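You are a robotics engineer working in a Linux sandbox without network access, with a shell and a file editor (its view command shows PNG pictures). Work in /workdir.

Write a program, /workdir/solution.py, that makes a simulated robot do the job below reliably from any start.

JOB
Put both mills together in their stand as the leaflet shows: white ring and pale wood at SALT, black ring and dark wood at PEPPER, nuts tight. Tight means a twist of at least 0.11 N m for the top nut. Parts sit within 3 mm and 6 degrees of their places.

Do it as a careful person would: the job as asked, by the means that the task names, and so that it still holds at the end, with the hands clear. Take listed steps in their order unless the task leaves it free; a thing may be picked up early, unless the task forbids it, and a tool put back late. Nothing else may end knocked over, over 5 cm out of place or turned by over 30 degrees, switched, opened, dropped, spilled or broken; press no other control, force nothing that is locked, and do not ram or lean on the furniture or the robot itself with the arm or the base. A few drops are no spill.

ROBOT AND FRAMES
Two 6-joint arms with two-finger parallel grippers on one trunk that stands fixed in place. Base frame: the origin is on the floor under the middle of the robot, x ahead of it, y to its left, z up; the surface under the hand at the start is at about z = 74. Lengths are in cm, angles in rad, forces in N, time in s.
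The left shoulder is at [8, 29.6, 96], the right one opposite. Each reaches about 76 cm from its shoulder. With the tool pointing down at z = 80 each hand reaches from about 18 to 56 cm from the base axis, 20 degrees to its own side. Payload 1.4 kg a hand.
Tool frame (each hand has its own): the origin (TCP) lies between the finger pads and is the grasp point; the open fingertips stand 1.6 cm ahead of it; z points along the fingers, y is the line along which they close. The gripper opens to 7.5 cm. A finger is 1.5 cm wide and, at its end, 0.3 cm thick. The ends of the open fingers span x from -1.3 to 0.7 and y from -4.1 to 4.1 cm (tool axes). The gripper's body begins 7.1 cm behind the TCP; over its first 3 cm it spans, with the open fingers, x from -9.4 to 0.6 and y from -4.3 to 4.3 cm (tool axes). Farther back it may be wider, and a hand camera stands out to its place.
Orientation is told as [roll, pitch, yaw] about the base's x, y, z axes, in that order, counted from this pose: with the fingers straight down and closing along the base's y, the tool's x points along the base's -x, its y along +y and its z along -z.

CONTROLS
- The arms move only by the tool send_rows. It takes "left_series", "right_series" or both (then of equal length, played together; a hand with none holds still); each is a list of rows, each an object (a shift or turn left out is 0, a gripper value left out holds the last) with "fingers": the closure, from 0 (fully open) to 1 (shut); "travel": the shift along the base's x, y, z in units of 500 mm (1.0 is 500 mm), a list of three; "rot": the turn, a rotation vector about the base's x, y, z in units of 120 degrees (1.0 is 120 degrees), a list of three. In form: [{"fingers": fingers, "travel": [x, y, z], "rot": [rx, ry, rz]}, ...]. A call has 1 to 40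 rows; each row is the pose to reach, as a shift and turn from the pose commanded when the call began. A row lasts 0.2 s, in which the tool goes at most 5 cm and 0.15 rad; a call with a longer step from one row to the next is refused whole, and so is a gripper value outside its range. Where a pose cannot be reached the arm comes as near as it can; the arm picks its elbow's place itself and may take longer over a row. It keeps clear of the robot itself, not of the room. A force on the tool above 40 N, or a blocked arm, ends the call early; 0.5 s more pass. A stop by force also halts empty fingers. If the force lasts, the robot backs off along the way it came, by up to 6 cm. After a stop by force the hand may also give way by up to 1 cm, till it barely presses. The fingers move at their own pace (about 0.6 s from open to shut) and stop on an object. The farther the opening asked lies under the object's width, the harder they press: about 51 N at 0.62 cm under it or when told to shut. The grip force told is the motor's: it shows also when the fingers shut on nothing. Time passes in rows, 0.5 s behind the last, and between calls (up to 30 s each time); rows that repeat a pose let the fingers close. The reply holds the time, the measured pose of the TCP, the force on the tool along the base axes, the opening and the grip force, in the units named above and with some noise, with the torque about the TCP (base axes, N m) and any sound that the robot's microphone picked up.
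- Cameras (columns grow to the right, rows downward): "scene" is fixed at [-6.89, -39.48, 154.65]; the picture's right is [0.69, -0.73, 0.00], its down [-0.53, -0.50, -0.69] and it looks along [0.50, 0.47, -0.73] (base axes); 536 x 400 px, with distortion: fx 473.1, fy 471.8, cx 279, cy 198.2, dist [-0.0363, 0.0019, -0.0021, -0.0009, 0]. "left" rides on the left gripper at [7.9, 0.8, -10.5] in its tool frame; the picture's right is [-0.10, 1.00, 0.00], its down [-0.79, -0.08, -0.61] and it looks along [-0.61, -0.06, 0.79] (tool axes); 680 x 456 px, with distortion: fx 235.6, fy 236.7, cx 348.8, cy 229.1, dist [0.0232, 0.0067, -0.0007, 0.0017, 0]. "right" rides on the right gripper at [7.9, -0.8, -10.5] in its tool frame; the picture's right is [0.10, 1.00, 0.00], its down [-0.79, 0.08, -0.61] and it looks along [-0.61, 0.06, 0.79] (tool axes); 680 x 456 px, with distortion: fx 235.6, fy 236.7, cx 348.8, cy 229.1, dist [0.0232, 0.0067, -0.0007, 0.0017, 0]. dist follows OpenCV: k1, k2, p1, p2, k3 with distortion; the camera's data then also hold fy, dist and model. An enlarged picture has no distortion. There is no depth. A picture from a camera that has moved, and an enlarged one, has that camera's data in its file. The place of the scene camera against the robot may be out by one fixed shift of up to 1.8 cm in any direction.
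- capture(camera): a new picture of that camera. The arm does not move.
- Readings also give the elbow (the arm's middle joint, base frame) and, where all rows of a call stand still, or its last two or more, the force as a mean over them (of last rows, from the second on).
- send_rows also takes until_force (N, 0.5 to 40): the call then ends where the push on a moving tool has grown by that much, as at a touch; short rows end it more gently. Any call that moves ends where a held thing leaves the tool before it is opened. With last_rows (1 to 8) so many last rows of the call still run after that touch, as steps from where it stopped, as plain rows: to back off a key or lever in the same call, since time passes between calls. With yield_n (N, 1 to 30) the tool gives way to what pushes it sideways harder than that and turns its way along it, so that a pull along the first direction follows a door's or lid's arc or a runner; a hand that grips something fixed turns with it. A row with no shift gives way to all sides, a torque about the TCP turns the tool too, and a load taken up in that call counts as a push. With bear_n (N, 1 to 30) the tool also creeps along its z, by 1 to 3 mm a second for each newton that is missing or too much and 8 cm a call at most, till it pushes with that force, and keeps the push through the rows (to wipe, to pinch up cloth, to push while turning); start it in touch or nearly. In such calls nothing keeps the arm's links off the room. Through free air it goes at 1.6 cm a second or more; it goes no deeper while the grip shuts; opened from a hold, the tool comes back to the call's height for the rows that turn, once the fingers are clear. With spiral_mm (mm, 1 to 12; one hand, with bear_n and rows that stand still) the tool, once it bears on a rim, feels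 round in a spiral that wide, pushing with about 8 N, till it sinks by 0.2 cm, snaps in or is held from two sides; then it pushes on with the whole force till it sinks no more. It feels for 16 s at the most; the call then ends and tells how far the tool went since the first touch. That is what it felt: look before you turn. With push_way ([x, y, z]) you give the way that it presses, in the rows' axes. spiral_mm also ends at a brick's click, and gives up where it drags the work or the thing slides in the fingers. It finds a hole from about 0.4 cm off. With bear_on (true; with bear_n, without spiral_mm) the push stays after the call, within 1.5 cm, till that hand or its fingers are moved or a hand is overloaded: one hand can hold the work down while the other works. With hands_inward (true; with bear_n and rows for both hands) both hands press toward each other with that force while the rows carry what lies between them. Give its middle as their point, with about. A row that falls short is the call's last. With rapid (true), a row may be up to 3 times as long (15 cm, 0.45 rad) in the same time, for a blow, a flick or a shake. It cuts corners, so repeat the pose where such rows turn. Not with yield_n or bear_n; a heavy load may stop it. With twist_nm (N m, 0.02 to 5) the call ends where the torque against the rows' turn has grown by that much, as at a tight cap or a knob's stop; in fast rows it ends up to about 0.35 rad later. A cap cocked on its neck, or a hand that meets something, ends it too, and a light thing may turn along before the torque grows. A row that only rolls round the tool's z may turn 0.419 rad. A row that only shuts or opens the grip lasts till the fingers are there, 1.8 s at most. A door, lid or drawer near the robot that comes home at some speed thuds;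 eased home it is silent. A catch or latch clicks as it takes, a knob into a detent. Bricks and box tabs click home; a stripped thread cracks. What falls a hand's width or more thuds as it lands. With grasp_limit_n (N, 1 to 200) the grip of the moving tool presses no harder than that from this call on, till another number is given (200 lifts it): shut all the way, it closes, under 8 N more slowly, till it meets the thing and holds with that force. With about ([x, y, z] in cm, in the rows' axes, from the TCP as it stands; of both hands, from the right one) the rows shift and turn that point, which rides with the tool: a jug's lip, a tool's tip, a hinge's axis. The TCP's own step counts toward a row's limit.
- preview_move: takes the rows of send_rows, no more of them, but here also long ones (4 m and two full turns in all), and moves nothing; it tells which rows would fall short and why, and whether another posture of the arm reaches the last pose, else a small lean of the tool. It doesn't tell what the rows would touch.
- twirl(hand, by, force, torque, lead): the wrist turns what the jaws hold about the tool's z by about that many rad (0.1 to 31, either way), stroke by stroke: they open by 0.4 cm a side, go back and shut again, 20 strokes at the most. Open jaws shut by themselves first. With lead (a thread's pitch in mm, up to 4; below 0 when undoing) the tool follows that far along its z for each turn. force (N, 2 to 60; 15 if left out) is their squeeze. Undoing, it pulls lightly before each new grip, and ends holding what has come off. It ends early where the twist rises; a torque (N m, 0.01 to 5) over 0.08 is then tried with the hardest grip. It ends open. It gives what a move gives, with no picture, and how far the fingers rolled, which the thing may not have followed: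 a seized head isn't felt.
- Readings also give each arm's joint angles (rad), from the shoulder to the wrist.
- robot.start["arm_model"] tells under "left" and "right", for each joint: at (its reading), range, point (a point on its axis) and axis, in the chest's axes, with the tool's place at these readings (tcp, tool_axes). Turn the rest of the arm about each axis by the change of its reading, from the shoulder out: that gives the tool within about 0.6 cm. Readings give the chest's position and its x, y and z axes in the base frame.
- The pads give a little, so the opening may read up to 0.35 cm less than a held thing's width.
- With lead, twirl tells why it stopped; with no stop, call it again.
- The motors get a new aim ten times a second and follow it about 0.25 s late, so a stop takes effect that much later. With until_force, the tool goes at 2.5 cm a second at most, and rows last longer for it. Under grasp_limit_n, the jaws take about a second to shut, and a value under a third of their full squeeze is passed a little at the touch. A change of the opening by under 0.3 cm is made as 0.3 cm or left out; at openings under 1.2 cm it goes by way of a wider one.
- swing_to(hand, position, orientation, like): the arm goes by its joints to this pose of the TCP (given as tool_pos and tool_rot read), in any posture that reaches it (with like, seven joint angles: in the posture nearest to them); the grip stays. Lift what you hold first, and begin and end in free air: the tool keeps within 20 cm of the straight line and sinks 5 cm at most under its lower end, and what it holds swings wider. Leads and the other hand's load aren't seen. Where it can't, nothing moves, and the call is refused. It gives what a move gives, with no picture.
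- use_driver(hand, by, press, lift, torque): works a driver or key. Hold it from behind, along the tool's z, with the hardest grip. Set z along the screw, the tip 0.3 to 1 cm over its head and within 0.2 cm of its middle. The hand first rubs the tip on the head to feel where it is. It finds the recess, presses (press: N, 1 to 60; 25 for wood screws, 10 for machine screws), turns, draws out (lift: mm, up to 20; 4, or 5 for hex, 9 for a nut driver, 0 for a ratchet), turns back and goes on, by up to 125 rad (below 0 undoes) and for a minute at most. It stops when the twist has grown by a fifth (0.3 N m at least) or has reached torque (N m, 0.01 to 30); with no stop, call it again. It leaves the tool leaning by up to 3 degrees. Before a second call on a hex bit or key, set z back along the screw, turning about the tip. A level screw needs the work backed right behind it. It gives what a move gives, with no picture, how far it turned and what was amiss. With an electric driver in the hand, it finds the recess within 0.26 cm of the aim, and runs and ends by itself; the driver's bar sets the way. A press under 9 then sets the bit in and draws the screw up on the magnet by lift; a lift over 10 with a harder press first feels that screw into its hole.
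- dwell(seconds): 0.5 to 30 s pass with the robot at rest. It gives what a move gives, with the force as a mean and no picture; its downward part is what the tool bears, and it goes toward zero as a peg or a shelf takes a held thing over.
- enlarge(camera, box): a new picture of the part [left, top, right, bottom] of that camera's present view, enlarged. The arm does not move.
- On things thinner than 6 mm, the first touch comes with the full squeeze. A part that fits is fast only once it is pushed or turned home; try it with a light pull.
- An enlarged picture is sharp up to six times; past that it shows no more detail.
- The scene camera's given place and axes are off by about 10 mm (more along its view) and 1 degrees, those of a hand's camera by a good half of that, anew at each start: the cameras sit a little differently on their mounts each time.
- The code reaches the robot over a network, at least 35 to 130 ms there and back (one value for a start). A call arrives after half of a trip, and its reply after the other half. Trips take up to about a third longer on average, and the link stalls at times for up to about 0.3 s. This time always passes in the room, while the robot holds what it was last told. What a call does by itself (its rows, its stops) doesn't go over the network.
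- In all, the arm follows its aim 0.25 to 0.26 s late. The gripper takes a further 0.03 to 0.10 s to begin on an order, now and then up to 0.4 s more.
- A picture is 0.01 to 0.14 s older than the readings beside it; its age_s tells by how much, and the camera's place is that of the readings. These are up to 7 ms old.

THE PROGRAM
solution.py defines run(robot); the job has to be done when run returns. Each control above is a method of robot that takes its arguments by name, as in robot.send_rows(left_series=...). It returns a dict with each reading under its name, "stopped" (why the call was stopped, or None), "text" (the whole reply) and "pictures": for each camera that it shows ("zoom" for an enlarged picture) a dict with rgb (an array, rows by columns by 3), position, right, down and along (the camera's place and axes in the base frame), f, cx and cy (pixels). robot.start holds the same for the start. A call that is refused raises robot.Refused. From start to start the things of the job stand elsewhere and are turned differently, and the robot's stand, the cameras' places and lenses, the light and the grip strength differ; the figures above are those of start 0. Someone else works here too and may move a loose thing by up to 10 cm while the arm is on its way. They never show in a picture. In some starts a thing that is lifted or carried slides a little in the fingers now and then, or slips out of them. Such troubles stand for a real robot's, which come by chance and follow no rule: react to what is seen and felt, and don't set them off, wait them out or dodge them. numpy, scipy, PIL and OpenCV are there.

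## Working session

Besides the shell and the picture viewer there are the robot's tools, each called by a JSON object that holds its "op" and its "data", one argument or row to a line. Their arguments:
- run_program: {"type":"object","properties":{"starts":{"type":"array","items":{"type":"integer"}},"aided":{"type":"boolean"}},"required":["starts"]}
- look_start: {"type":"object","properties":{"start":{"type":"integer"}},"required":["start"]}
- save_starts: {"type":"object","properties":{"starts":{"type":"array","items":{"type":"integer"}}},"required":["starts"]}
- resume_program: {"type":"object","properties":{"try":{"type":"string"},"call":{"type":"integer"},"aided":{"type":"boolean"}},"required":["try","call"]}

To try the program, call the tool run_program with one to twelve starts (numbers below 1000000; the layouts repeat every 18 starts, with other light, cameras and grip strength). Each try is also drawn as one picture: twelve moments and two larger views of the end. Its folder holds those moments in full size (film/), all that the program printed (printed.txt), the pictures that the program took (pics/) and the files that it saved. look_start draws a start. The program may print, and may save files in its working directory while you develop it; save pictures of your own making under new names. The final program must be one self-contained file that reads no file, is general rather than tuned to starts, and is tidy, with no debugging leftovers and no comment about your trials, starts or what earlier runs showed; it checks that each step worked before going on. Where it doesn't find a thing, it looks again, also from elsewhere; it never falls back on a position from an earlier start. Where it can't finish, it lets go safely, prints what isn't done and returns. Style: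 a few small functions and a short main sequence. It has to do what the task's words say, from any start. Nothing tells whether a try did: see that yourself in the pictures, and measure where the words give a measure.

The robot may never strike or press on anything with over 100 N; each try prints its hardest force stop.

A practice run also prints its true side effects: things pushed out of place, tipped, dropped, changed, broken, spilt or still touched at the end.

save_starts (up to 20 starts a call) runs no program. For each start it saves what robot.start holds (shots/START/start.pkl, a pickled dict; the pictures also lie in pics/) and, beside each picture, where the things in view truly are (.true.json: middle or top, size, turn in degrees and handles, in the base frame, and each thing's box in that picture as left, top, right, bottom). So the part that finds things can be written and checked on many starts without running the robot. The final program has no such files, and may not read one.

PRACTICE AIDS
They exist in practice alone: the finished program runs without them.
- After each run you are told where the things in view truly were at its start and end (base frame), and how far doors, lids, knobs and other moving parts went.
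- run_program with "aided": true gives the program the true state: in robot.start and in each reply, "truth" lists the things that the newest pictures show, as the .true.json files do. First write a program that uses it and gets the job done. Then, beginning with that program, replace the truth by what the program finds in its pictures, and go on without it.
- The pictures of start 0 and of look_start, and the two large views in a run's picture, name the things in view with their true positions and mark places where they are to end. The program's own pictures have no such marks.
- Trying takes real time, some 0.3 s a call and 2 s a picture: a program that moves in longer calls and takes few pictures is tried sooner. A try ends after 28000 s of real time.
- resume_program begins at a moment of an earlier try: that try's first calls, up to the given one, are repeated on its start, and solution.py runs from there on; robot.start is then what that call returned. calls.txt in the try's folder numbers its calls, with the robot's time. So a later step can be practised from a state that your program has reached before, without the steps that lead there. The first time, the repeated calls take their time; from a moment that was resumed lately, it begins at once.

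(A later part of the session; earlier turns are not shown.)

```bash
cd /workdir && cat src/00* src/10_geom* src/20_arm*
```

```text
import cv2
import numpy as np
from scipy.optimize import least_squares
from scipy.spatial.transform import Rotation

# Lengths are in cm and angles in rad. A pose is a 4 x 4 matrix; most helpers also take stacks of them.

TABLE = 74.0
UP = np.array([0.0, 0.0, 1.0])
rad = np.radians
inv = np.linalg.inv
norm = np.linalg.norm


def shift(x=0.0, y=0.0, z=0.0):
    xyz = np.stack(np.broadcast_arrays(x, y, z), -1)
    T = np.tile(np.eye(4), xyz.shape[:-1] + (1, 1))
    T[..., :3, 3] = xyz
    return T


def spin(axis, angle):
    """A turn about the x (0), y (1) or z (2) axis."""
    i, j = (axis + 1) % 3, (axis + 2) % 3
    T = np.tile(np.eye(4), np.shape(angle) + (1, 1))
    T[..., i, i] = T[..., j, j] = np.cos(angle)
    T[..., j, i] = np.sin(angle)
    T[..., i, j] = -np.sin(angle)
    return T


def from_twist(v):
    """The pose of a shift v[:3] and a rotation vector v[3:]."""
    v = np.asarray(v, float)
    T = shift(v[..., 0], v[..., 1], v[..., 2])
    T[..., :3, :3] = Rotation.from_rotvec(v[..., 3:].reshape(-1, 3)).as_matrix().reshape(v.shape[:-1] + (3, 3))
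    return T


def to_twist(T):
    turn = Rotation.from_matrix(T[..., :3, :3].reshape(-1, 3, 3)).as_rotvec()
    return np.concatenate([T[..., :3, 3], turn.reshape(T.shape[:-2] + (3,))], -1)


def carry(T, points):
    """Points given in the frame T, in T's parent frame."""
    return points @ np.swapaxes(T[..., :3, :3], -1, -2) + T[..., None, :3, 3]


def adjoint(T):
    """Maps a small twist in the frame T to the same motion in T's parent frame."""
    R, p = T[:3, :3], T[:3, 3]
    return np.block([[R, np.cross(p, R.T).T], [np.zeros((3, 3)), R]])


def jacobian(function, x, step=1e-4):
    here = function(x)
    return np.stack([(function(x + step * d) - here) / step for d in np.eye(len(x))], -1)


def unit(v):
    return v / (norm(v, axis=-1, keepdims=True) + 1e-12)


def grid(*axes):
    return np.stack(np.meshgrid(*axes, indexing="ij"), -1).reshape(-1, len(axes))


def wrap(angle, period=2 * np.pi):
    return (angle + period / 2) % period - period / 2


FINGERS_DOWN = spin(1, np.pi)


def hand_pose(position, heading, tilt):
    """The tool with level jaws, its fingers raised by tilt from straight down towards heading."""
    return shift(*np.moveaxis(np.asarray(position, float), -1, 0)) @ spin(2, heading) @ spin(1, -tilt) @ FINGERS_DOWN


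# ---------------------------------------------------------------- kinematics

SHOULDERS = {"left": np.array([6.0, 30.0, 96.0]), "right": np.array([6.0, -30.0, 96.0])}
UPPER_ARM, FOREARM, WRIST, ELBOW_BEND = 26.40, 25.22, 7.39, 0.2402
FLANGE_TO_TOOL = FINGERS_DOWN @ shift(4.39, 0, 16.64)
JOINT_AXES = (2, 1, 1, 1, 0, 2)
LINKS = (shift(), shift(2), shift(z=UPPER_ARM) @ spin(1, -ELBOW_BEND),
         shift(z=FOREARM) @ spin(1, ELBOW_BEND - np.pi), shift(z=-WRIST), shift())
JOINT_LOW = np.array([-2.5, -1.536, 0.035, -1.536, -1.536, -2.059])
JOINT_HIGH = np.array([2.5, 2.059, 3.054, 1.536, 1.536, 2.059])


def joint_frames(side, q, links=LINKS):
    """The frames of the six joints and, last, of the tool."""
    frames = [shift(*SHOULDERS[side])]
    for j, axis in enumerate(JOINT_AXES):
        frames.append(frames[-1] @ links[j] @ spin(axis, q[..., j]))
    return frames[1:] + [frames[-1] @ FLANGE_TO_TOOL]


def joint_angles(side, T):
    """Joint angles for tool poses, and how much of the arm's stretch is left (negative: out of reach)."""
    flange = T @ inv(FLANGE_TO_TOOL)
    x, y, z = np.moveaxis(flange[..., :3, 3] - SHOULDERS[side], -1, 0)
    heading = np.arctan2(y, x)
    M = spin(2, -heading) @ flange
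    pitch = np.arctan2(M[..., 0, 2], M[..., 2, 2])
    sway = np.arcsin(np.clip(-M[..., 1, 2], -1, 1))
    roll = np.arctan2(M[..., 1, 0], M[..., 1, 1])
    out, up = np.hypot(x, y) - 2 + WRIST * np.sin(pitch), z + WRIST * np.cos(pitch)
    span = np.hypot(out, up)
    elbow = np.arccos(np.clip((span ** 2 - UPPER_ARM ** 2 - FOREARM ** 2) / (2 * UPPER_ARM * FOREARM), -1, 1))
    lift = np.arctan2(out, up) - np.arctan2(FOREARM * np.sin(elbow), UPPER_ARM + FOREARM * np.cos(elbow))
    wrist = np.pi + pitch - lift - elbow - ELBOW_BEND
    return np.stack([heading, lift, elbow + ELBOW_BEND, wrist, sway, roll], -1), UPPER_ARM + FOREARM - span


# ---------------------------------------------------------------- arms

# The readings' errors: shift and turn of the arm's foot, six joint offsets, sag of four joints, and a shift
# and turn of the tool on its flange. ERROR_MEAN and ERROR_SPREAD are what is assumed before measuring.
ERROR_MEAN = np.r_[np.zeros(12), -0.007, 0, -0.004, -0.007, np.zeros(6)]
ERROR_SPREAD = np.r_[1.2, 1.2, 0.8, 0.012, 0.015, 0.003, 0.008, 0.008, 0.008, 0.05, 0.05, 0.06,
                     [0.004] * 4, [0.05] * 3, [0.005] * 3]
SHOULDER_PLAY = 0.0022
DEAD_ZONE = np.array([0.0035, 0.008, 0.0075, 0.005, 0.005, 0.005])
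DEAD_ZONE_PER_CM = np.array([0, 0.00036, 0, 0, 0, 0])
FULL_OPENING = 7.5


def true_pose(side, reading, errors, slack=0.0):
    """Where the tool is when the motors tell the pose reading; slack (-1 to 1) is the first joint's play."""
    q = joint_angles(side, reading)[0]
    frames = joint_frames(side, q)
    weight = (frames[5] @ shift(z=-8))[..., :3, 3]
    levers = np.stack([np.cross(frames[j][..., :3, JOINT_AXES[j]], weight - frames[j][..., :3, 3])[..., 2] / length
                       for j, length in ((1, 50), (2, 30), (3, 10), (4, 10))], -1)
    q = q + errors[6:12]
    q[..., 1:5] += errors[12:16] * levers
    q[..., 0] -= SHOULDER_PLAY * slack
    return joint_frames(side, q, (from_twist(errors[:6]),) + LINKS[1:])[-1] @ from_twist(errors[16:])


def displaced(T, step):
    """T moved by step[:3] and turned about its own origin by step[3:], both in base axes."""
    moved = from_twist(step)
    moved[..., :3, :3] = moved[..., :3, :3] @ T[..., :3, :3]
    moved[..., :3, 3] += T[..., :3, 3]
    return moved


def displacement(start, end):
    step = to_twist(end @ inv(start))
    step[..., :3] = end[..., :3, 3] - start[..., :3, 3]
    return step


def straight(start, end, step=1.0, turn=0.06):
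    """Poses along the straight way from start (left out) to end."""
    way = displacement(start, end)
    count = int(max(norm(way[:3]) / step, norm(way[3:]) / turn)) + 1
    return displaced(start, np.linspace(0, 1, count + 1)[1:, None] * way)


def lead(side, q, trend):
    """How far the aim of the joints has to run ahead of them for friction to let them follow the trend."""
    reach = norm(joint_frames(side, q)[-1][..., :2, 3] - SHOULDERS[side][:2], axis=-1)
    dead_zone = DEAD_ZONE + np.maximum(reach - 33, 0)[..., None] * DEAD_ZONE_PER_CM
    return dead_zone * np.tanh(trend / 0.003)


class Link:
    """The robot, with its newest readings."""

    def __init__(self, robot):
        self.robot, self.now = robot, dict(robot.start)

    def call(self, control, **arguments):
        reply = getattr(self.robot, control)(**arguments)
        self.now.update(reply)
        return reply


class Arm:
    """One arm with its camera. Poses are true poses, as far as the calibration knows them."""

    def __init__(self, link, side):
        self.link, self.side = link, side
        self.errors, self.slack, self.ahead = ERROR_MEAN.copy(), 0.0, np.zeros(6)
        self.lens = link.now["pictures"][side]
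        self.given_mount = inv(self.reading) @ camera_pose(self.lens)
        self.mount = self.given_mount.copy()
        self.held, self.grip_pose = None, None

    def read(self, name):
        return self.link.now[f"{self.side}_{name}"]

    @property
    def reading(self):
        T = shift(*self.read("tool_pos"))
        T[:3, :3] = Rotation.from_euler("xyz", self.read("tool_rot")).as_matrix()
        return T @ FINGERS_DOWN

    @property
    def pose(self):
        return true_pose(self.side, self.reading, self.errors, self.slack)

    @property
    def width(self):
        return self.read("width")

    @property
    def joints(self):
        return joint_angles(self.side, self.reading)[0]

    def as_read(self, poses):
        """What the motors tell when the tool is at these poses."""
        reading = poses
        for _ in range(3):
            reading = displaced(reading, displacement(self.as_true(reading), poses))
        return reading

    def as_true(self, readings):
        return true_pose(self.side, readings, self.errors, self.slack)

    def joints_for(self, poses):
        return joint_angles(self.side, self.as_read(poses))[0]

    def pose_at(self, q):
        return self.as_true(joint_frames(self.side, q)[-1])

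    def send(self, steps, fingers=None, **options):
        """Plays rows (shift and turn from the present aim); tells why they were stopped, if they were."""
        rows = [dict(travel=(s[:3] / 50).tolist(), rot=(s[3:] / rad(120)).tolist()) for s in steps]
        if fingers is not None:
            rows = [dict(row, fingers=fingers) for row in rows]
        before = self.joints[0]
        reply = self.link.call("send_rows", **{self.side + "_series": rows}, **options)
        self.slack = float(np.clip(self.slack + (self.joints[0] - before) / SHOULDER_PLAY, -1, 1))
        return reply["stopped"]

    def drive(self, path, touching=False, **options):
        """Takes the joints along the path, aiming ahead by what friction holds back. Unless the hand touches
        something, a part of the miss is put down to the load and allowed for from then on."""
        way = np.vstack([self.joints] * 3 + [path])
        aims = path + lead(self.side, path, way[3:] - way[:-3])
        corners = joint_frames(self.side, np.vstack([self.joints + self.ahead, aims]))[-1]
        poses = np.concatenate([corners[:1]] + [straight(a, b, 4.5, 0.14) for a, b in zip(corners, corners[1:])])
        for first in range(0, len(poses) - 1, 40):
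            stopped = self.send(displacement(poses[first], poses[first + 1:first + 41]), **options)
            if stopped:
                self.ahead = np.zeros(6)
                return stopped
        self.ahead = aims[-1] - self.joints - (0 if touching else 0.35) * (path[-1] - self.joints)
        return None

    def follow(self, poses, **options):
        return self.drive(self.joints_for(poses), **options)

    def move(self, goal, step=1.2, **options):
        return self.follow(straight(self.pose, goal, step), **options)

    def relax(self):
        """Stops pushing on whatever the hand touches."""
        self.drive(self.joints[None], touching=True)

    def settle(self, goal, point, within, tries=10):
        """Corrects till the given point of the tool is within that distance, sideways, of its place at the goal.
        Every move misses a little; small misses are mended with the three big joints alone."""
        for _ in range(tries):
            off = displacement(self.pose @ shift(*point), goal @ shift(*point))
            if norm(off[:2]) < within and abs(off[2]) < within + 0.15 and norm(off[3:]) < 0.018:
                return True
            q = self.joints
            if norm(off[3:]) > 0.014:
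                change = self.joints_for(goal) - q
            else:
                slope = jacobian(lambda q: carry(self.pose_at(q), np.array([point]))[0], q)[:, :3]
                change = np.r_[np.linalg.solve(slope.T @ slope + 9 * np.eye(3), slope.T @ off[:3]), 0, 0, 0]
            change[0] += SHOULDER_PLAY * np.tanh(abs(change[0]) / 0.002) * (np.sign(change[0]) - self.slack)
            self.drive((q + change)[None])
        return False

    def open_to(self, width):
        self.send(np.zeros((2, 6)), fingers=float(np.clip(1 - width / FULL_OPENING, 0, 1)))

    def grip(self, force):
        self.send(np.zeros((3, 6)), fingers=1.0, grasp_limit_n=force)

    def look(self, point=None, size=None):
        """A picture without distortion: of the whole view, or of a field size cm high round the point."""
        height, width = self.lens["rgb"].shape[:2]
        box = np.array([0.0, 0.0, width, height])
        if point is not None:
            x, y, z = carry(inv(self.pose @ self.mount), np.array([point]))[0]
            ray = np.array([x, y]) / max(z, 1.0)
            ray *= 1 + self.lens["dist"][0] * (ray @ ray) + self.lens["dist"][1] * (ray @ ray) ** 2
            share = np.clip(self.lens["f"] * size * norm([x, y, z]) / max(z, 1.0) ** 2 / height, 1 / 6, 1)
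            half = share * box[2:] / 2
            middle = np.clip(self.lens["f"] * ray + [self.lens["cx"], self.lens["cy"]], half, box[2:] - half)
            box = np.r_[middle - half, middle + half]
        picture = self.link.call("enlarge", camera=self.side, box=box.round(1).tolist())["pictures"]["zoom"]
        return View(picture, self.pose @ self.mount, self)cat: 'src/00*': No such file or directory
```

```bash
cd /workdir && cat src/25_shapes.py src/30_vision.py src/40_calib.py
```

```text
# ---------------------------------------------------------------- shapes
# A shape tells its edges as seen from an eye in its own frame: points, their tangents and, where that is
# known, the direction in which the picture gets brighter.

def polyline(corners, spacing):
    """Points at about the spacing along a line through the corners, and their tangents."""
    corners = np.asarray(corners, float)
    steps = np.diff(corners, axis=0)
    length = np.r_[0, np.cumsum(norm(steps, axis=1))]
    count = max(1, int(length[-1] / spacing))
    at = (np.arange(count) + 0.5) * length[-1] / count
    piece = np.searchsorted(length, at) - 1
    tangents = unit(steps)[piece]
    return corners[piece] + tangents * (at - length[piece])[:, None], tangents


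def square(half, centre):
    return centre + half * np.array([[1, 1, 0], [-1, 1, 0], [-1, -1, 0], [1, -1, 0], [1, 1, 0]])


def joined(pieces):
    return tuple(np.concatenate(column) for column in zip(*pieces))


class StandShape:
    """The stand; its origin is the middle of its top, and SALT is at -x."""
    HALF, CORNER, SOCKET_HALF, PLATE, HEIGHT = (11.2, 5.2), 1.84, 1.266, 0.76, 2.0
    SOCKETS = np.array([[-5.8, 0.6, 0], [5.8, 0.6, 0]])
    middle, spacing = np.zeros(3), 0.25

    def edges(self, eye, spacing):
        angles = np.linspace(0, np.pi / 2, 9) + np.pi / 2 * np.arange(4)[:, None]
        centres = np.array([[1, 1], [-1, 1], [-1, -1], [1, -1]]) * np.subtract(self.HALF, self.CORNER)
        rim = (centres[:, None] + self.CORNER * np.dstack([np.cos(angles), np.sin(angles)])).reshape(-1, 2)
        points, tangents = polyline(np.c_[rim, np.zeros(len(rim))][np.r_[:len(rim), 0]], spacing)
        inward = np.cross(UP, tangents)
        pieces = [(points, tangents, inward)]
        facing = ((points - eye) * inward).sum(1) > 0.2 * eye[2]
        pieces.append((points[facing] - self.PLATE * UP, tangents[facing], inward[facing]))
        for socket in self.SOCKETS:
            points, tangents = polyline(square(self.SOCKET_HALF, socket), spacing / 1.5)
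            pieces.append((points, tangents, np.cross(tangents, UP)))
        return joined(pieces)


class Fingers:
    """The two fingers in the tool's frame: wedges whose flat inner faces are width apart."""
    FRONT, TIP, BASE = 0.62, 1.6, -6.3
    BACK = np.array([[-0.55, 1.55], [-2.1, -0.2], [-9.4, -5.3], [-9.4, -6.3]])
    THICKNESS = np.array([[0.275, 1.6], [0.735, -1.0], [2.4, -5.8]])
    middle, spacing = np.zeros(3), 0.05

    def __init__(self, width):
        self.half = width / 2

    def back(self, z):
        return np.interp(-z, -self.BACK[:, 1], self.BACK[:, 0])

    def thickness(self, z):
        return np.interp(-z, -self.THICKNESS[:, 1], self.THICKNESS[:, 0])

    def edges(self, eye, spacing):
        pieces = []
        for side in (-1, 1):
            outer = [[self.FRONT, side * (self.half + self.thickness(z)), z] for z in (1.3, -0.8)]
            inner = [[self.back(z), side * self.half, z] for z in (1.35, -0.1)]
            tip = [[x, side * self.half, self.TIP] for x in (0.3, -0.4)]
            end = [[self.FRONT, side * (self.half + y), self.TIP] for y in (0.06, 0.22)]
            for line, brighter in ((outer, (0, side, 0)), (inner, (0, -side, 0)), (tip, UP), (end, UP)):
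                points, tangents = polyline(line, spacing / (3 if line is end else 1))
                pieces.append((points, tangents, np.tile(brighter, (len(points), 1))))
        return joined(pieces)

    def hides(self, eye, points, margin):
        way = points[:, None] + unit(eye - points)[:, None] * np.r_[0:4:0.12, 4:30:0.4][:, None]
        x, y, z = np.moveaxis(way, -1, 0)
        finger = (abs(y) > self.half - margin) & (abs(y) < self.half + self.thickness(z) + margin)
        body = (abs(y) < 4.6) & (z < self.BASE)
        return ((finger | body) & (z < self.TIP + margin) & (z > -20)
                & (x < self.FRONT + margin) & (x > self.back(z) - margin)).any(1)


class Turned:
    """A body of revolution. Its profile runs (radius, height) from the foot up the outside to the top;
    creases are the numbers of the profile's corners that show as a line against the body itself."""
    spacing = 0.04

    def __init__(self, profile, creases=(), bore=0.0):
        self.profile, self.creases, self.bore = np.array(profile, float), creases, bore
        self.radius, self.height = self.profile.max(0)
        self.middle = UP * self.height / 2

    def hides(self, eye, points, margin):
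        rays = unit(eye - points)
        nearest = ((self.middle - points) * rays).sum(1, keepdims=True)
        steps = np.maximum(nearest + np.linspace(-1, 1, 90) * np.hypot(self.radius, self.height / 2), 0.05)
        x, y, z = np.moveaxis(points[:, None] + rays[:, None] * steps[..., None], -1, 0)
        radius = np.interp(z, self.profile[:, 1], self.profile[:, 0])
        return ((z > -margin) & (z < self.height + margin) & (np.hypot(x, y) < radius + margin)).any(1)

    def edges(self, eye, spacing):
        corners = np.vstack([[0, 0], self.profile, [0, self.height]])
        normals = unit(np.diff(corners, axis=0))[:, ::-1] * [1, -1]
        distance, bearing = np.hypot(*eye[:2]), np.arctan2(eye[1], eye[0])

        def faces_eye(k, angles):
            return (normals[k, 0] * (distance * np.cos(angles - bearing) - corners[k, 0])
                    + normals[k, 1] * (eye[2] - corners[k, 1])) > 0

        def circle(radius, z):
            angles = np.linspace(0, 2 * np.pi, int(2 * np.pi * radius / spacing) + 4, endpoint=False)
            outward = np.c_[np.cos(angles), np.sin(angles), 0 * angles]
            return angles, radius * outward + z * UP, np.cross(UP, outward)

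        pieces = []
        for k in range(1, len(corners) - 1):
            angles, points, tangents = circle(*corners[k])
            below, above = faces_eye(k - 1, angles), faces_eye(k, angles)
            keep = (below != above) | (below & above & (k - 1 in self.creases))
            pieces.append((points[keep], tangents[keep]))
            if abs(normals[k, 0]) > 0.05:
                cosine = (corners[k, 0] - normals[k, 1] / normals[k, 0] * (eye[2] - corners[k, 1])) / distance
                for angle in bearing + np.array([-1, 1]) * np.arccos(cosine) if abs(cosine) < 1 else ():
                    ends = corners[k:k + 2, [0, 0, 1]] * [np.cos(angle), np.sin(angle), 1]
                    pieces.append(polyline(ends, spacing))
        if self.bore and eye[2] > self.height + 0.1 * distance:
            pieces.append(circle(self.bore, self.height)[1:])
        points, tangents = joined(pieces)
        keep = ~self.hides(eye, points, -0.02)
        return points[keep], tangents[keep], np.zeros((keep.sum(), 3))


class Spindle(Turned):
    """A turned rod, burr and flange on a square foot, which takes the place of the profile's first piece."""

    def __init__(self, profile, creases, half, chamfer):
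        super().__init__(profile, creases)
        self.half, self.chamfer, self.flange = half, chamfer, self.profile[1, 1]

    def foot_edges(self, eye, spacing):
        corners = square(self.half, UP * self.chamfer)
        facing = (corners[:-1] + corners[1:])[:, :2] @ eye[:2] > 2 * self.half ** 2 + 0.3 * norm(eye[:2])
        lines = [corners[k:k + 2] for k in range(4) if facing[k]]
        lines += [[corners[k], [*corners[k, :2], self.flange]] for k in range(4) if facing[k] != facing[k - 1]]
        points, tangents = joined([polyline(line, spacing) for line in lines or [corners]])
        keep = ~self.hides(eye, points, 0.0)
        return points[keep], tangents[keep], np.zeros((keep.sum(), 3))

    def edges(self, eye, spacing):
        turned = super().edges(eye, spacing)
        keep = turned[0][:, 2] > self.flange - 0.01
        return joined([[column[keep] for column in turned], self.foot_edges(eye, spacing)])


STAND = StandShape()
SPINDLE = Spindle([(1.0, 0.0), (1.0, 0.81), (1.75, 0.81), (1.75, 1.11), (1.25, 1.11), (1.25, 1.5), (0.6, 2.7),
                   (0.3, 2.7), (0.3, 15.02), (0.18, 15.2)], creases=(3,), half=1.205, chamfer=0.12)
RING = Turned([(1.77, 0.0), (1.9, 0.05), (1.9, 1.4), (1.75, 1.6)], creases=(3,), bore=1.31)
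BARREL = Turned([(2.57, 0.0), (2.69, 0.22), (2.69, 2.03), (2.15, 4.95), (2.095, 5.7), (2.15, 6.32), (2.49, 8.78),
                 (2.44, 9.6), (2.29, 9.8)], bore=1.33)
HEAD = Turned([(0.935, 0.0), (1.11, 0.19), (1.11, 0.8), (2.1, 0.8), (2.57, 1.59), (2.595, 2.77), (2.415, 3.26),
               (1.69, 4.26), (1.4, 4.4)], bore=0.335)
NUT = Turned([(0.535, 0.0), (1.077, 0.305), (1.077, 1.41), (0.8, 1.8)], creases=(3,))


# ---------------------------------------------------------------- fitting outlines to pictures

def camera_pose(picture):
    T = shift(*picture["position"])
    T[:3, :3] = Rotation.from_matrix(np.transpose([picture[k] for k in ("right", "down", "along")])).as_matrix()
    return T


def blur(image, sigma):
    return cv2.GaussianBlur(image, (0, 0), sigma)


def sample(image, pixels, outside=0.0):
    """The image at pixel positions (an array of rows x columns x 2), interpolated."""
    return cv2.remap(image, pixels.astype(np.float32), None, cv2.INTER_LINEAR, borderValue=(outside,) * 3)


class View:
    """A picture with the pose of its camera and of the hand that took it."""

    def __init__(self, picture, pose, arm=None):
        self.rgb = np.asarray(picture["rgb"], np.float32)
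        self.f, self.centre = picture["f"], np.array([picture["cx"], picture["cy"]])
        self.pose, self.size = pose, np.array(self.rgb.shape[1::-1])
        if arm:
            self.side, self.reading, self.slack = arm.side, arm.reading, arm.slack
            self.tool, self.width = arm.pose, arm.width
        red, green, blue = np.moveaxis(self.rgb, -1, 0)
        self.features = blur(np.dstack([(red + green + blue) / 3, 1.5 * (red - green), 0.7 * (green - blue)]), 0.8)

    @property
    def eye(self):
        return self.pose[:3, 3]

    def project(self, points):
        local = carry(inv(self.pose), points)
        return self.centre + self.f * local[..., :2] / np.maximum(local[..., 2:], 0.1)

    def rays(self, pixels):
        local = np.concatenate([(pixels - self.centre) / self.f, np.ones(pixels.shape[:-1] + (1,))], -1)
        return local @ self.pose[:3, :3].T

    def at_height(self, pixels, z):
        rays = self.rays(pixels)
        return self.eye + rays * ((z - self.eye[2]) / np.minimum(rays[..., 2], -1e-3))[..., None]

    def shows(self, pixels, border=4):
        return np.all((pixels > border) & (pixels < self.size - 1 - border), -1)

    def edge_field(self, tolerance):
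        """Direction of the edges within the tolerance (pixels) as cosine and sine of twice their angle."""
        smooth = blur(self.features, 0.5 + tolerance / 4)
        dy, dx = np.gradient(smooth, axis=(0, 1))
        xx, yy, xy = (blur((a * b).sum(-1), tolerance / 2) for a, b in ((dx, dx), (dy, dy), (dx, dy)))
        return np.dstack([xx - yy, 2 * xy]) / (xx + yy + (6 / (1 + tolerance / 2)) ** 2)[..., None]


class Trace:
    """The visible edges of a shape at the pose T in a view, and how they move with a small change of T."""

    def __init__(self, view, shape, T, hiders=()):
        eye = carry(inv(T), view.eye[None])[0]
        self.scale = view.f / max(carry(inv(view.pose) @ T, shape.middle[None])[0, 2], 1.0)
        points, tangents, brighter = shape.edges(eye, max(5 / self.scale, shape.spacing))
        world = carry(T, points)
        keep = view.shows(view.project(world))
        for hider, place in hiders:
            keep &= ~hider.hides(carry(inv(place), view.eye[None])[0], carry(inv(place), world), 0.12)
        self.visible = keep.mean() if len(keep) else 0.0
        points, tangents, brighter, world = points[keep], tangents[keep], brighter[keep], world[keep]
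        self.points, self.pixels = points, view.project(world)

        def flow(direction):
            return (view.project(world + 1e-3 * direction @ T[:3, :3].T) - self.pixels) * 1e3

        self.along = unit(flow(tangents))
        self.normals = self.along[:, ::-1] * [1, -1]
        self.polarity = np.sign(np.round((flow(brighter) * self.normals).sum(-1), 3))
        self.flows = np.stack([flow(a) for a in np.eye(3)] + [flow(np.cross(a, points)) for a in np.eye(3)], -1)
        self.slopes = np.einsum("nk,nkj->nj", self.normals, self.flows)

    def peaks(self, view, reach):
        """Edges across the trace within reach: their offsets in pixels and strengths from 0 to 1."""
        offsets = np.arange(-reach - 2, reach + 2.1)
        lines = self.pixels[:, None] + offsets[:, None] * self.normals[:, None]
        values = np.mean([sample(view.features, lines + k * self.along[:, None], np.nan) for k in (-1.5, 0, 1.5)], 0)
        change = np.nan_to_num(values[:, 2:] - values[:, :-2]) / 2
        power = norm(change, axis=-1)
        before, here, after = power[:, :-2], power[:, 1:-1], power[:, 2:]
        where = offsets[2:-2] + np.clip(0.5 * (before - after) / (before - 2 * here + after - 1e-6), -0.5, 0.5)
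        proper = (here >= before) & (here > after) & (change[:, 1:-1, 0] * self.polarity[:, None] >= 0)
        return where, proper * here ** 2 / (here ** 2 + 2.0 ** 2)


def seek(view, shape, T, cov, hiders):
    """Slides the shape's outline over the picture, and tries its two most uncertain other changes, as far as
    cov allows. Returns the pose that best meets edges, and how near that is in pixels."""
    trace = Trace(view, shape, T, hiders)
    if len(trace.pixels) < 12:
        return T, 0.0
    flow = trace.flows.mean(0)
    slide = flow @ cov @ flow.T + np.eye(2)
    gain = cov @ flow.T @ inv(slide)
    root = np.linalg.cholesky(cov - gain @ flow @ cov + 1e-12 * np.eye(6))
    _, sizes, modes = np.linalg.svd(trace.slopes @ root / np.sqrt(len(trace.pixels)), full_matrices=False)
    tolerance = float(np.clip(max(sizes[0] / 4, sizes[1] / 2, norm(sizes[2:])), 1.5, 9))
    stride = int(max(1, tolerance * 0.7))
    rx, ry = (np.clip(3.5 * np.sqrt(np.diag(slide)), 4, 220) // stride * stride).astype(int)
    field = np.pad(view.edge_field(tolerance), ((ry, ry), (rx, rx), (0, 0)))
    shifts = np.dstack(np.meshgrid(np.arange(-rx, rx + 1, stride), np.arange(-ry, ry + 1, stride)))
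    unlikely = np.einsum("abi,ij,abj->ab", shifts, inv(slide), shifts)
    points, normals = trace.points[::len(trace.points) // 80 + 1], trace.normals[::len(trace.points) // 80 + 1]
    directions = np.c_[normals[:, 0] ** 2 - normals[:, 1] ** 2, 2 * normals.prod(1)].astype(np.float32)
    counts = np.minimum(np.round(1.5 * sizes[:2] / tolerance - 0.3), (6, 3))
    best = (-np.inf, T)
    for amounts in grid(*(np.arange(-n, n + 1) * 3 / (n + 0.5) for n in counts)):
        change = root @ modes[:2].T @ amounts
        pixels = np.clip(view.project(carry(T @ from_twist(change), points)).round().astype(int), 0, view.size - 1)
        score = sum(field[v:v + 2 * ry + 1:stride, u:u + 2 * rx + 1:stride] @ direction
                    for (u, v), direction in zip(pixels, directions))
        score = score / len(points) - 0.004 * (unlikely + amounts @ amounts)
        if score.max() > best[0]:
            best = score.max(), T @ from_twist(change + gain @ shifts.reshape(-1, 2)[score.argmax()])
    return best[1], tolerance


class Fit:
    """The pose of a shape that lays its outline on the picture's edges, starting from the pose T whose
    uncertainty (shift and turn in its own axes) is cov. quality is the share of the outline that was met."""

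    def __init__(self, view, shape, T, cov, hiders=()):
        self.pose, self.cov, self.information, self.quality, self.visible = T, cov, np.zeros((6, 6)), 0.0, 0.0
        pose, tolerance = seek(view, shape, T, cov, hiders)
        for width in np.geomspace(max(1.5 * tolerance, 1.0), 0.8, 5):
            trace = Trace(view, shape, pose, hiders)
            if len(trace.pixels) < 12:
                return
            where, strength = trace.peaks(view, int(3 * width + 2))
            noise = max(width, 0.012 * trace.scale) ** 2 * max(1.0, len(where) / 60)
            before, step = to_twist(inv(T) @ pose), np.zeros(6)
            for _ in range(6):
                share = strength * np.exp(-0.5 * ((where - (trace.slopes @ step)[:, None]) / width) ** 2)
                share /= share.sum(1, keepdims=True) + 0.1
                information = (trace.slopes.T * share.sum(1)) @ trace.slopes / noise
                pull = trace.slopes.T @ (share * where).sum(1) / noise - inv(cov) @ before
                step = np.linalg.solve(information + inv(cov), pull)
            pose = pose @ from_twist(step)
        near = abs(where - (trace.slopes @ step)[:, None]) < max(1.2, 0.025 * trace.scale)
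        self.pose, self.information, self.cov = pose, information, inv(information + inv(cov))
        self.quality, self.visible = (strength * near).max(1).mean(), trace.visible


def spread(*deviations):
    return np.diag(np.square(np.hstack(deviations)))


# ---------------------------------------------------------------- calibration

def measure_mount(arm):
    """Finds how the camera sits on the hand from its pictures of the fingers."""
    turn = adjoint(shift(*arm.mount[:3, 3]))
    cov = turn @ spread([0.55] * 3, [0.009] * 3) @ turn.T
    for width in (2.6, 6.0, 4.0):
        arm.open_to(width)
        view = arm.look(carry(arm.pose, np.array([[-0.3, 0, 0.6]]))[0], 0.67 * (width + 3.5))
        fit = Fit(view, Fingers(arm.width), view.tool, cov)
        if fit.quality > 0.6:
            arm.mount = inv(fit.pose) @ view.pose
            cov = fit.cov + spread([0.02] * 3, [0.001] * 3)


class Calibration:
    """Works out the errors of both arms' readings, and where the stand is, from pictures of the stand."""
    NOISE = spread([0.03] * 3, [0.0008] * 3)

    def __init__(self, arms, stand):
        self.arms, self.sights = arms, []
        self.mean = np.r_[stand, ERROR_MEAN, ERROR_MEAN]
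        self.deviation = np.r_[2.0, 2.0, 0.08, ERROR_SPREAD, ERROR_SPREAD]
        self.x, self.cov = self.mean.copy(), spread(self.deviation)

    def errors(self, x, side):
        return x[3:].reshape(2, -1)[int(side == "right")]

    def stand(self, x=None):
        x = self.x if x is None else x
        return shift(x[0], x[1], TABLE + STAND.HEIGHT) @ spin(2, x[2])

    def stand_from_tool(self, x, side, reading, slack):
        return inv(true_pose(side, reading, self.errors(x, side), slack)) @ self.stand(x)

    def observe(self, arm):
        """Takes one more picture of the stand into account; tells whether the stand was where it should be."""
        view = arm.look(self.stand()[:3, 3], 19)
        expected = inv(view.tool) @ self.stand()
        slope = jacobian(lambda x: to_twist(inv(expected) @ self.stand_from_tool(x, arm.side, view.reading, view.slack)),
                         self.x)
        noise = adjoint(inv(expected)) @ self.NOISE @ adjoint(inv(expected)).T
        hiders = [(Fingers(view.width), view.tool)]
        fit = Fit(view, STAND, self.stand(), slope @ self.cov @ slope.T + 9 * noise, hiders)
        fit = Fit(view, STAND, fit.pose, spread([0.15] * 3, [0.015] * 3), hiders)
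        if fit.quality < 0.72 or fit.visible < 0.6:
            return False
        whiten = inv(np.linalg.cholesky(fit.cov + noise))
        self.sights.append((arm.side, view.reading, view.slack, inv(fit.pose) @ view.tool, whiten))
        self.solve()
        return True

    def solve(self):
        groups = [(side, *map(np.array, zip(*[s[1:] for s in self.sights if s[0] == side])))
                  for side in {s[0] for s in self.sights}]

        def misfit(z):
            x = self.mean + z * self.deviation
            rows = [np.einsum("nij,nj->ni", whiten, to_twist(seen @ self.stand_from_tool(x, side, reading, slack)))
                    for side, reading, slack, seen, whiten in groups]
            return np.r_[np.concatenate(rows).ravel(), z]

        result = least_squares(misfit, (self.x - self.mean) / self.deviation, loss="soft_l1", f_scale=2.5, max_nfev=6)
        self.x = self.mean + result.x * self.deviation
        self.cov = inv(result.jac.T @ result.jac) * np.outer(self.deviation, self.deviation)
        for arm in self.arms:
            arm.errors = self.errors(self.x, arm.side)


def calibration_poses(arm, stand, count):
    """Poses high over the table that show the stand, in postures as different as can be."""
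    heading = np.arctan2(*(stand - SHOULDERS[arm.side])[1::-1])
    turn, reach, z, aim, tilt, roll = np.random.default_rng(0).uniform(
        [-0.35, 25, 95, -1.0, -0.1, -0.2], [0.35, 58, 102, 1.0, 0.8, 0.2], (4000, 6)).T
    places = np.c_[SHOULDERS[arm.side][:2] + reach[:, None] * np.c_[np.cos(heading + turn), np.sin(heading + turn)], z]
    poses = hand_pose(places, heading + turn + aim, tilt) @ spin(2, roll)
    q, room = joint_room(arm, poses)
    x, y, depth = carry(inv(poses @ arm.mount), stand[None])[:, 0].T
    good = (room > 1) & (abs(x / depth) < 0.6) & (abs(y / depth + 0.48) < 0.2) & (depth > 0)
    good &= (poses @ arm.mount)[:, 2, 3] - stand[2] > 0.55 * depth
    poses, q = poses[good], q[good] * [2, 1, 1, 1, 1, 0.7]
    chosen = [norm(q - q.mean(0), axis=1).argmin()]
    while len(chosen) < count:
        chosen.append(norm(q[:, None] - q[chosen], axis=-1).min(1).argmax())
    return poses[chosen]
```

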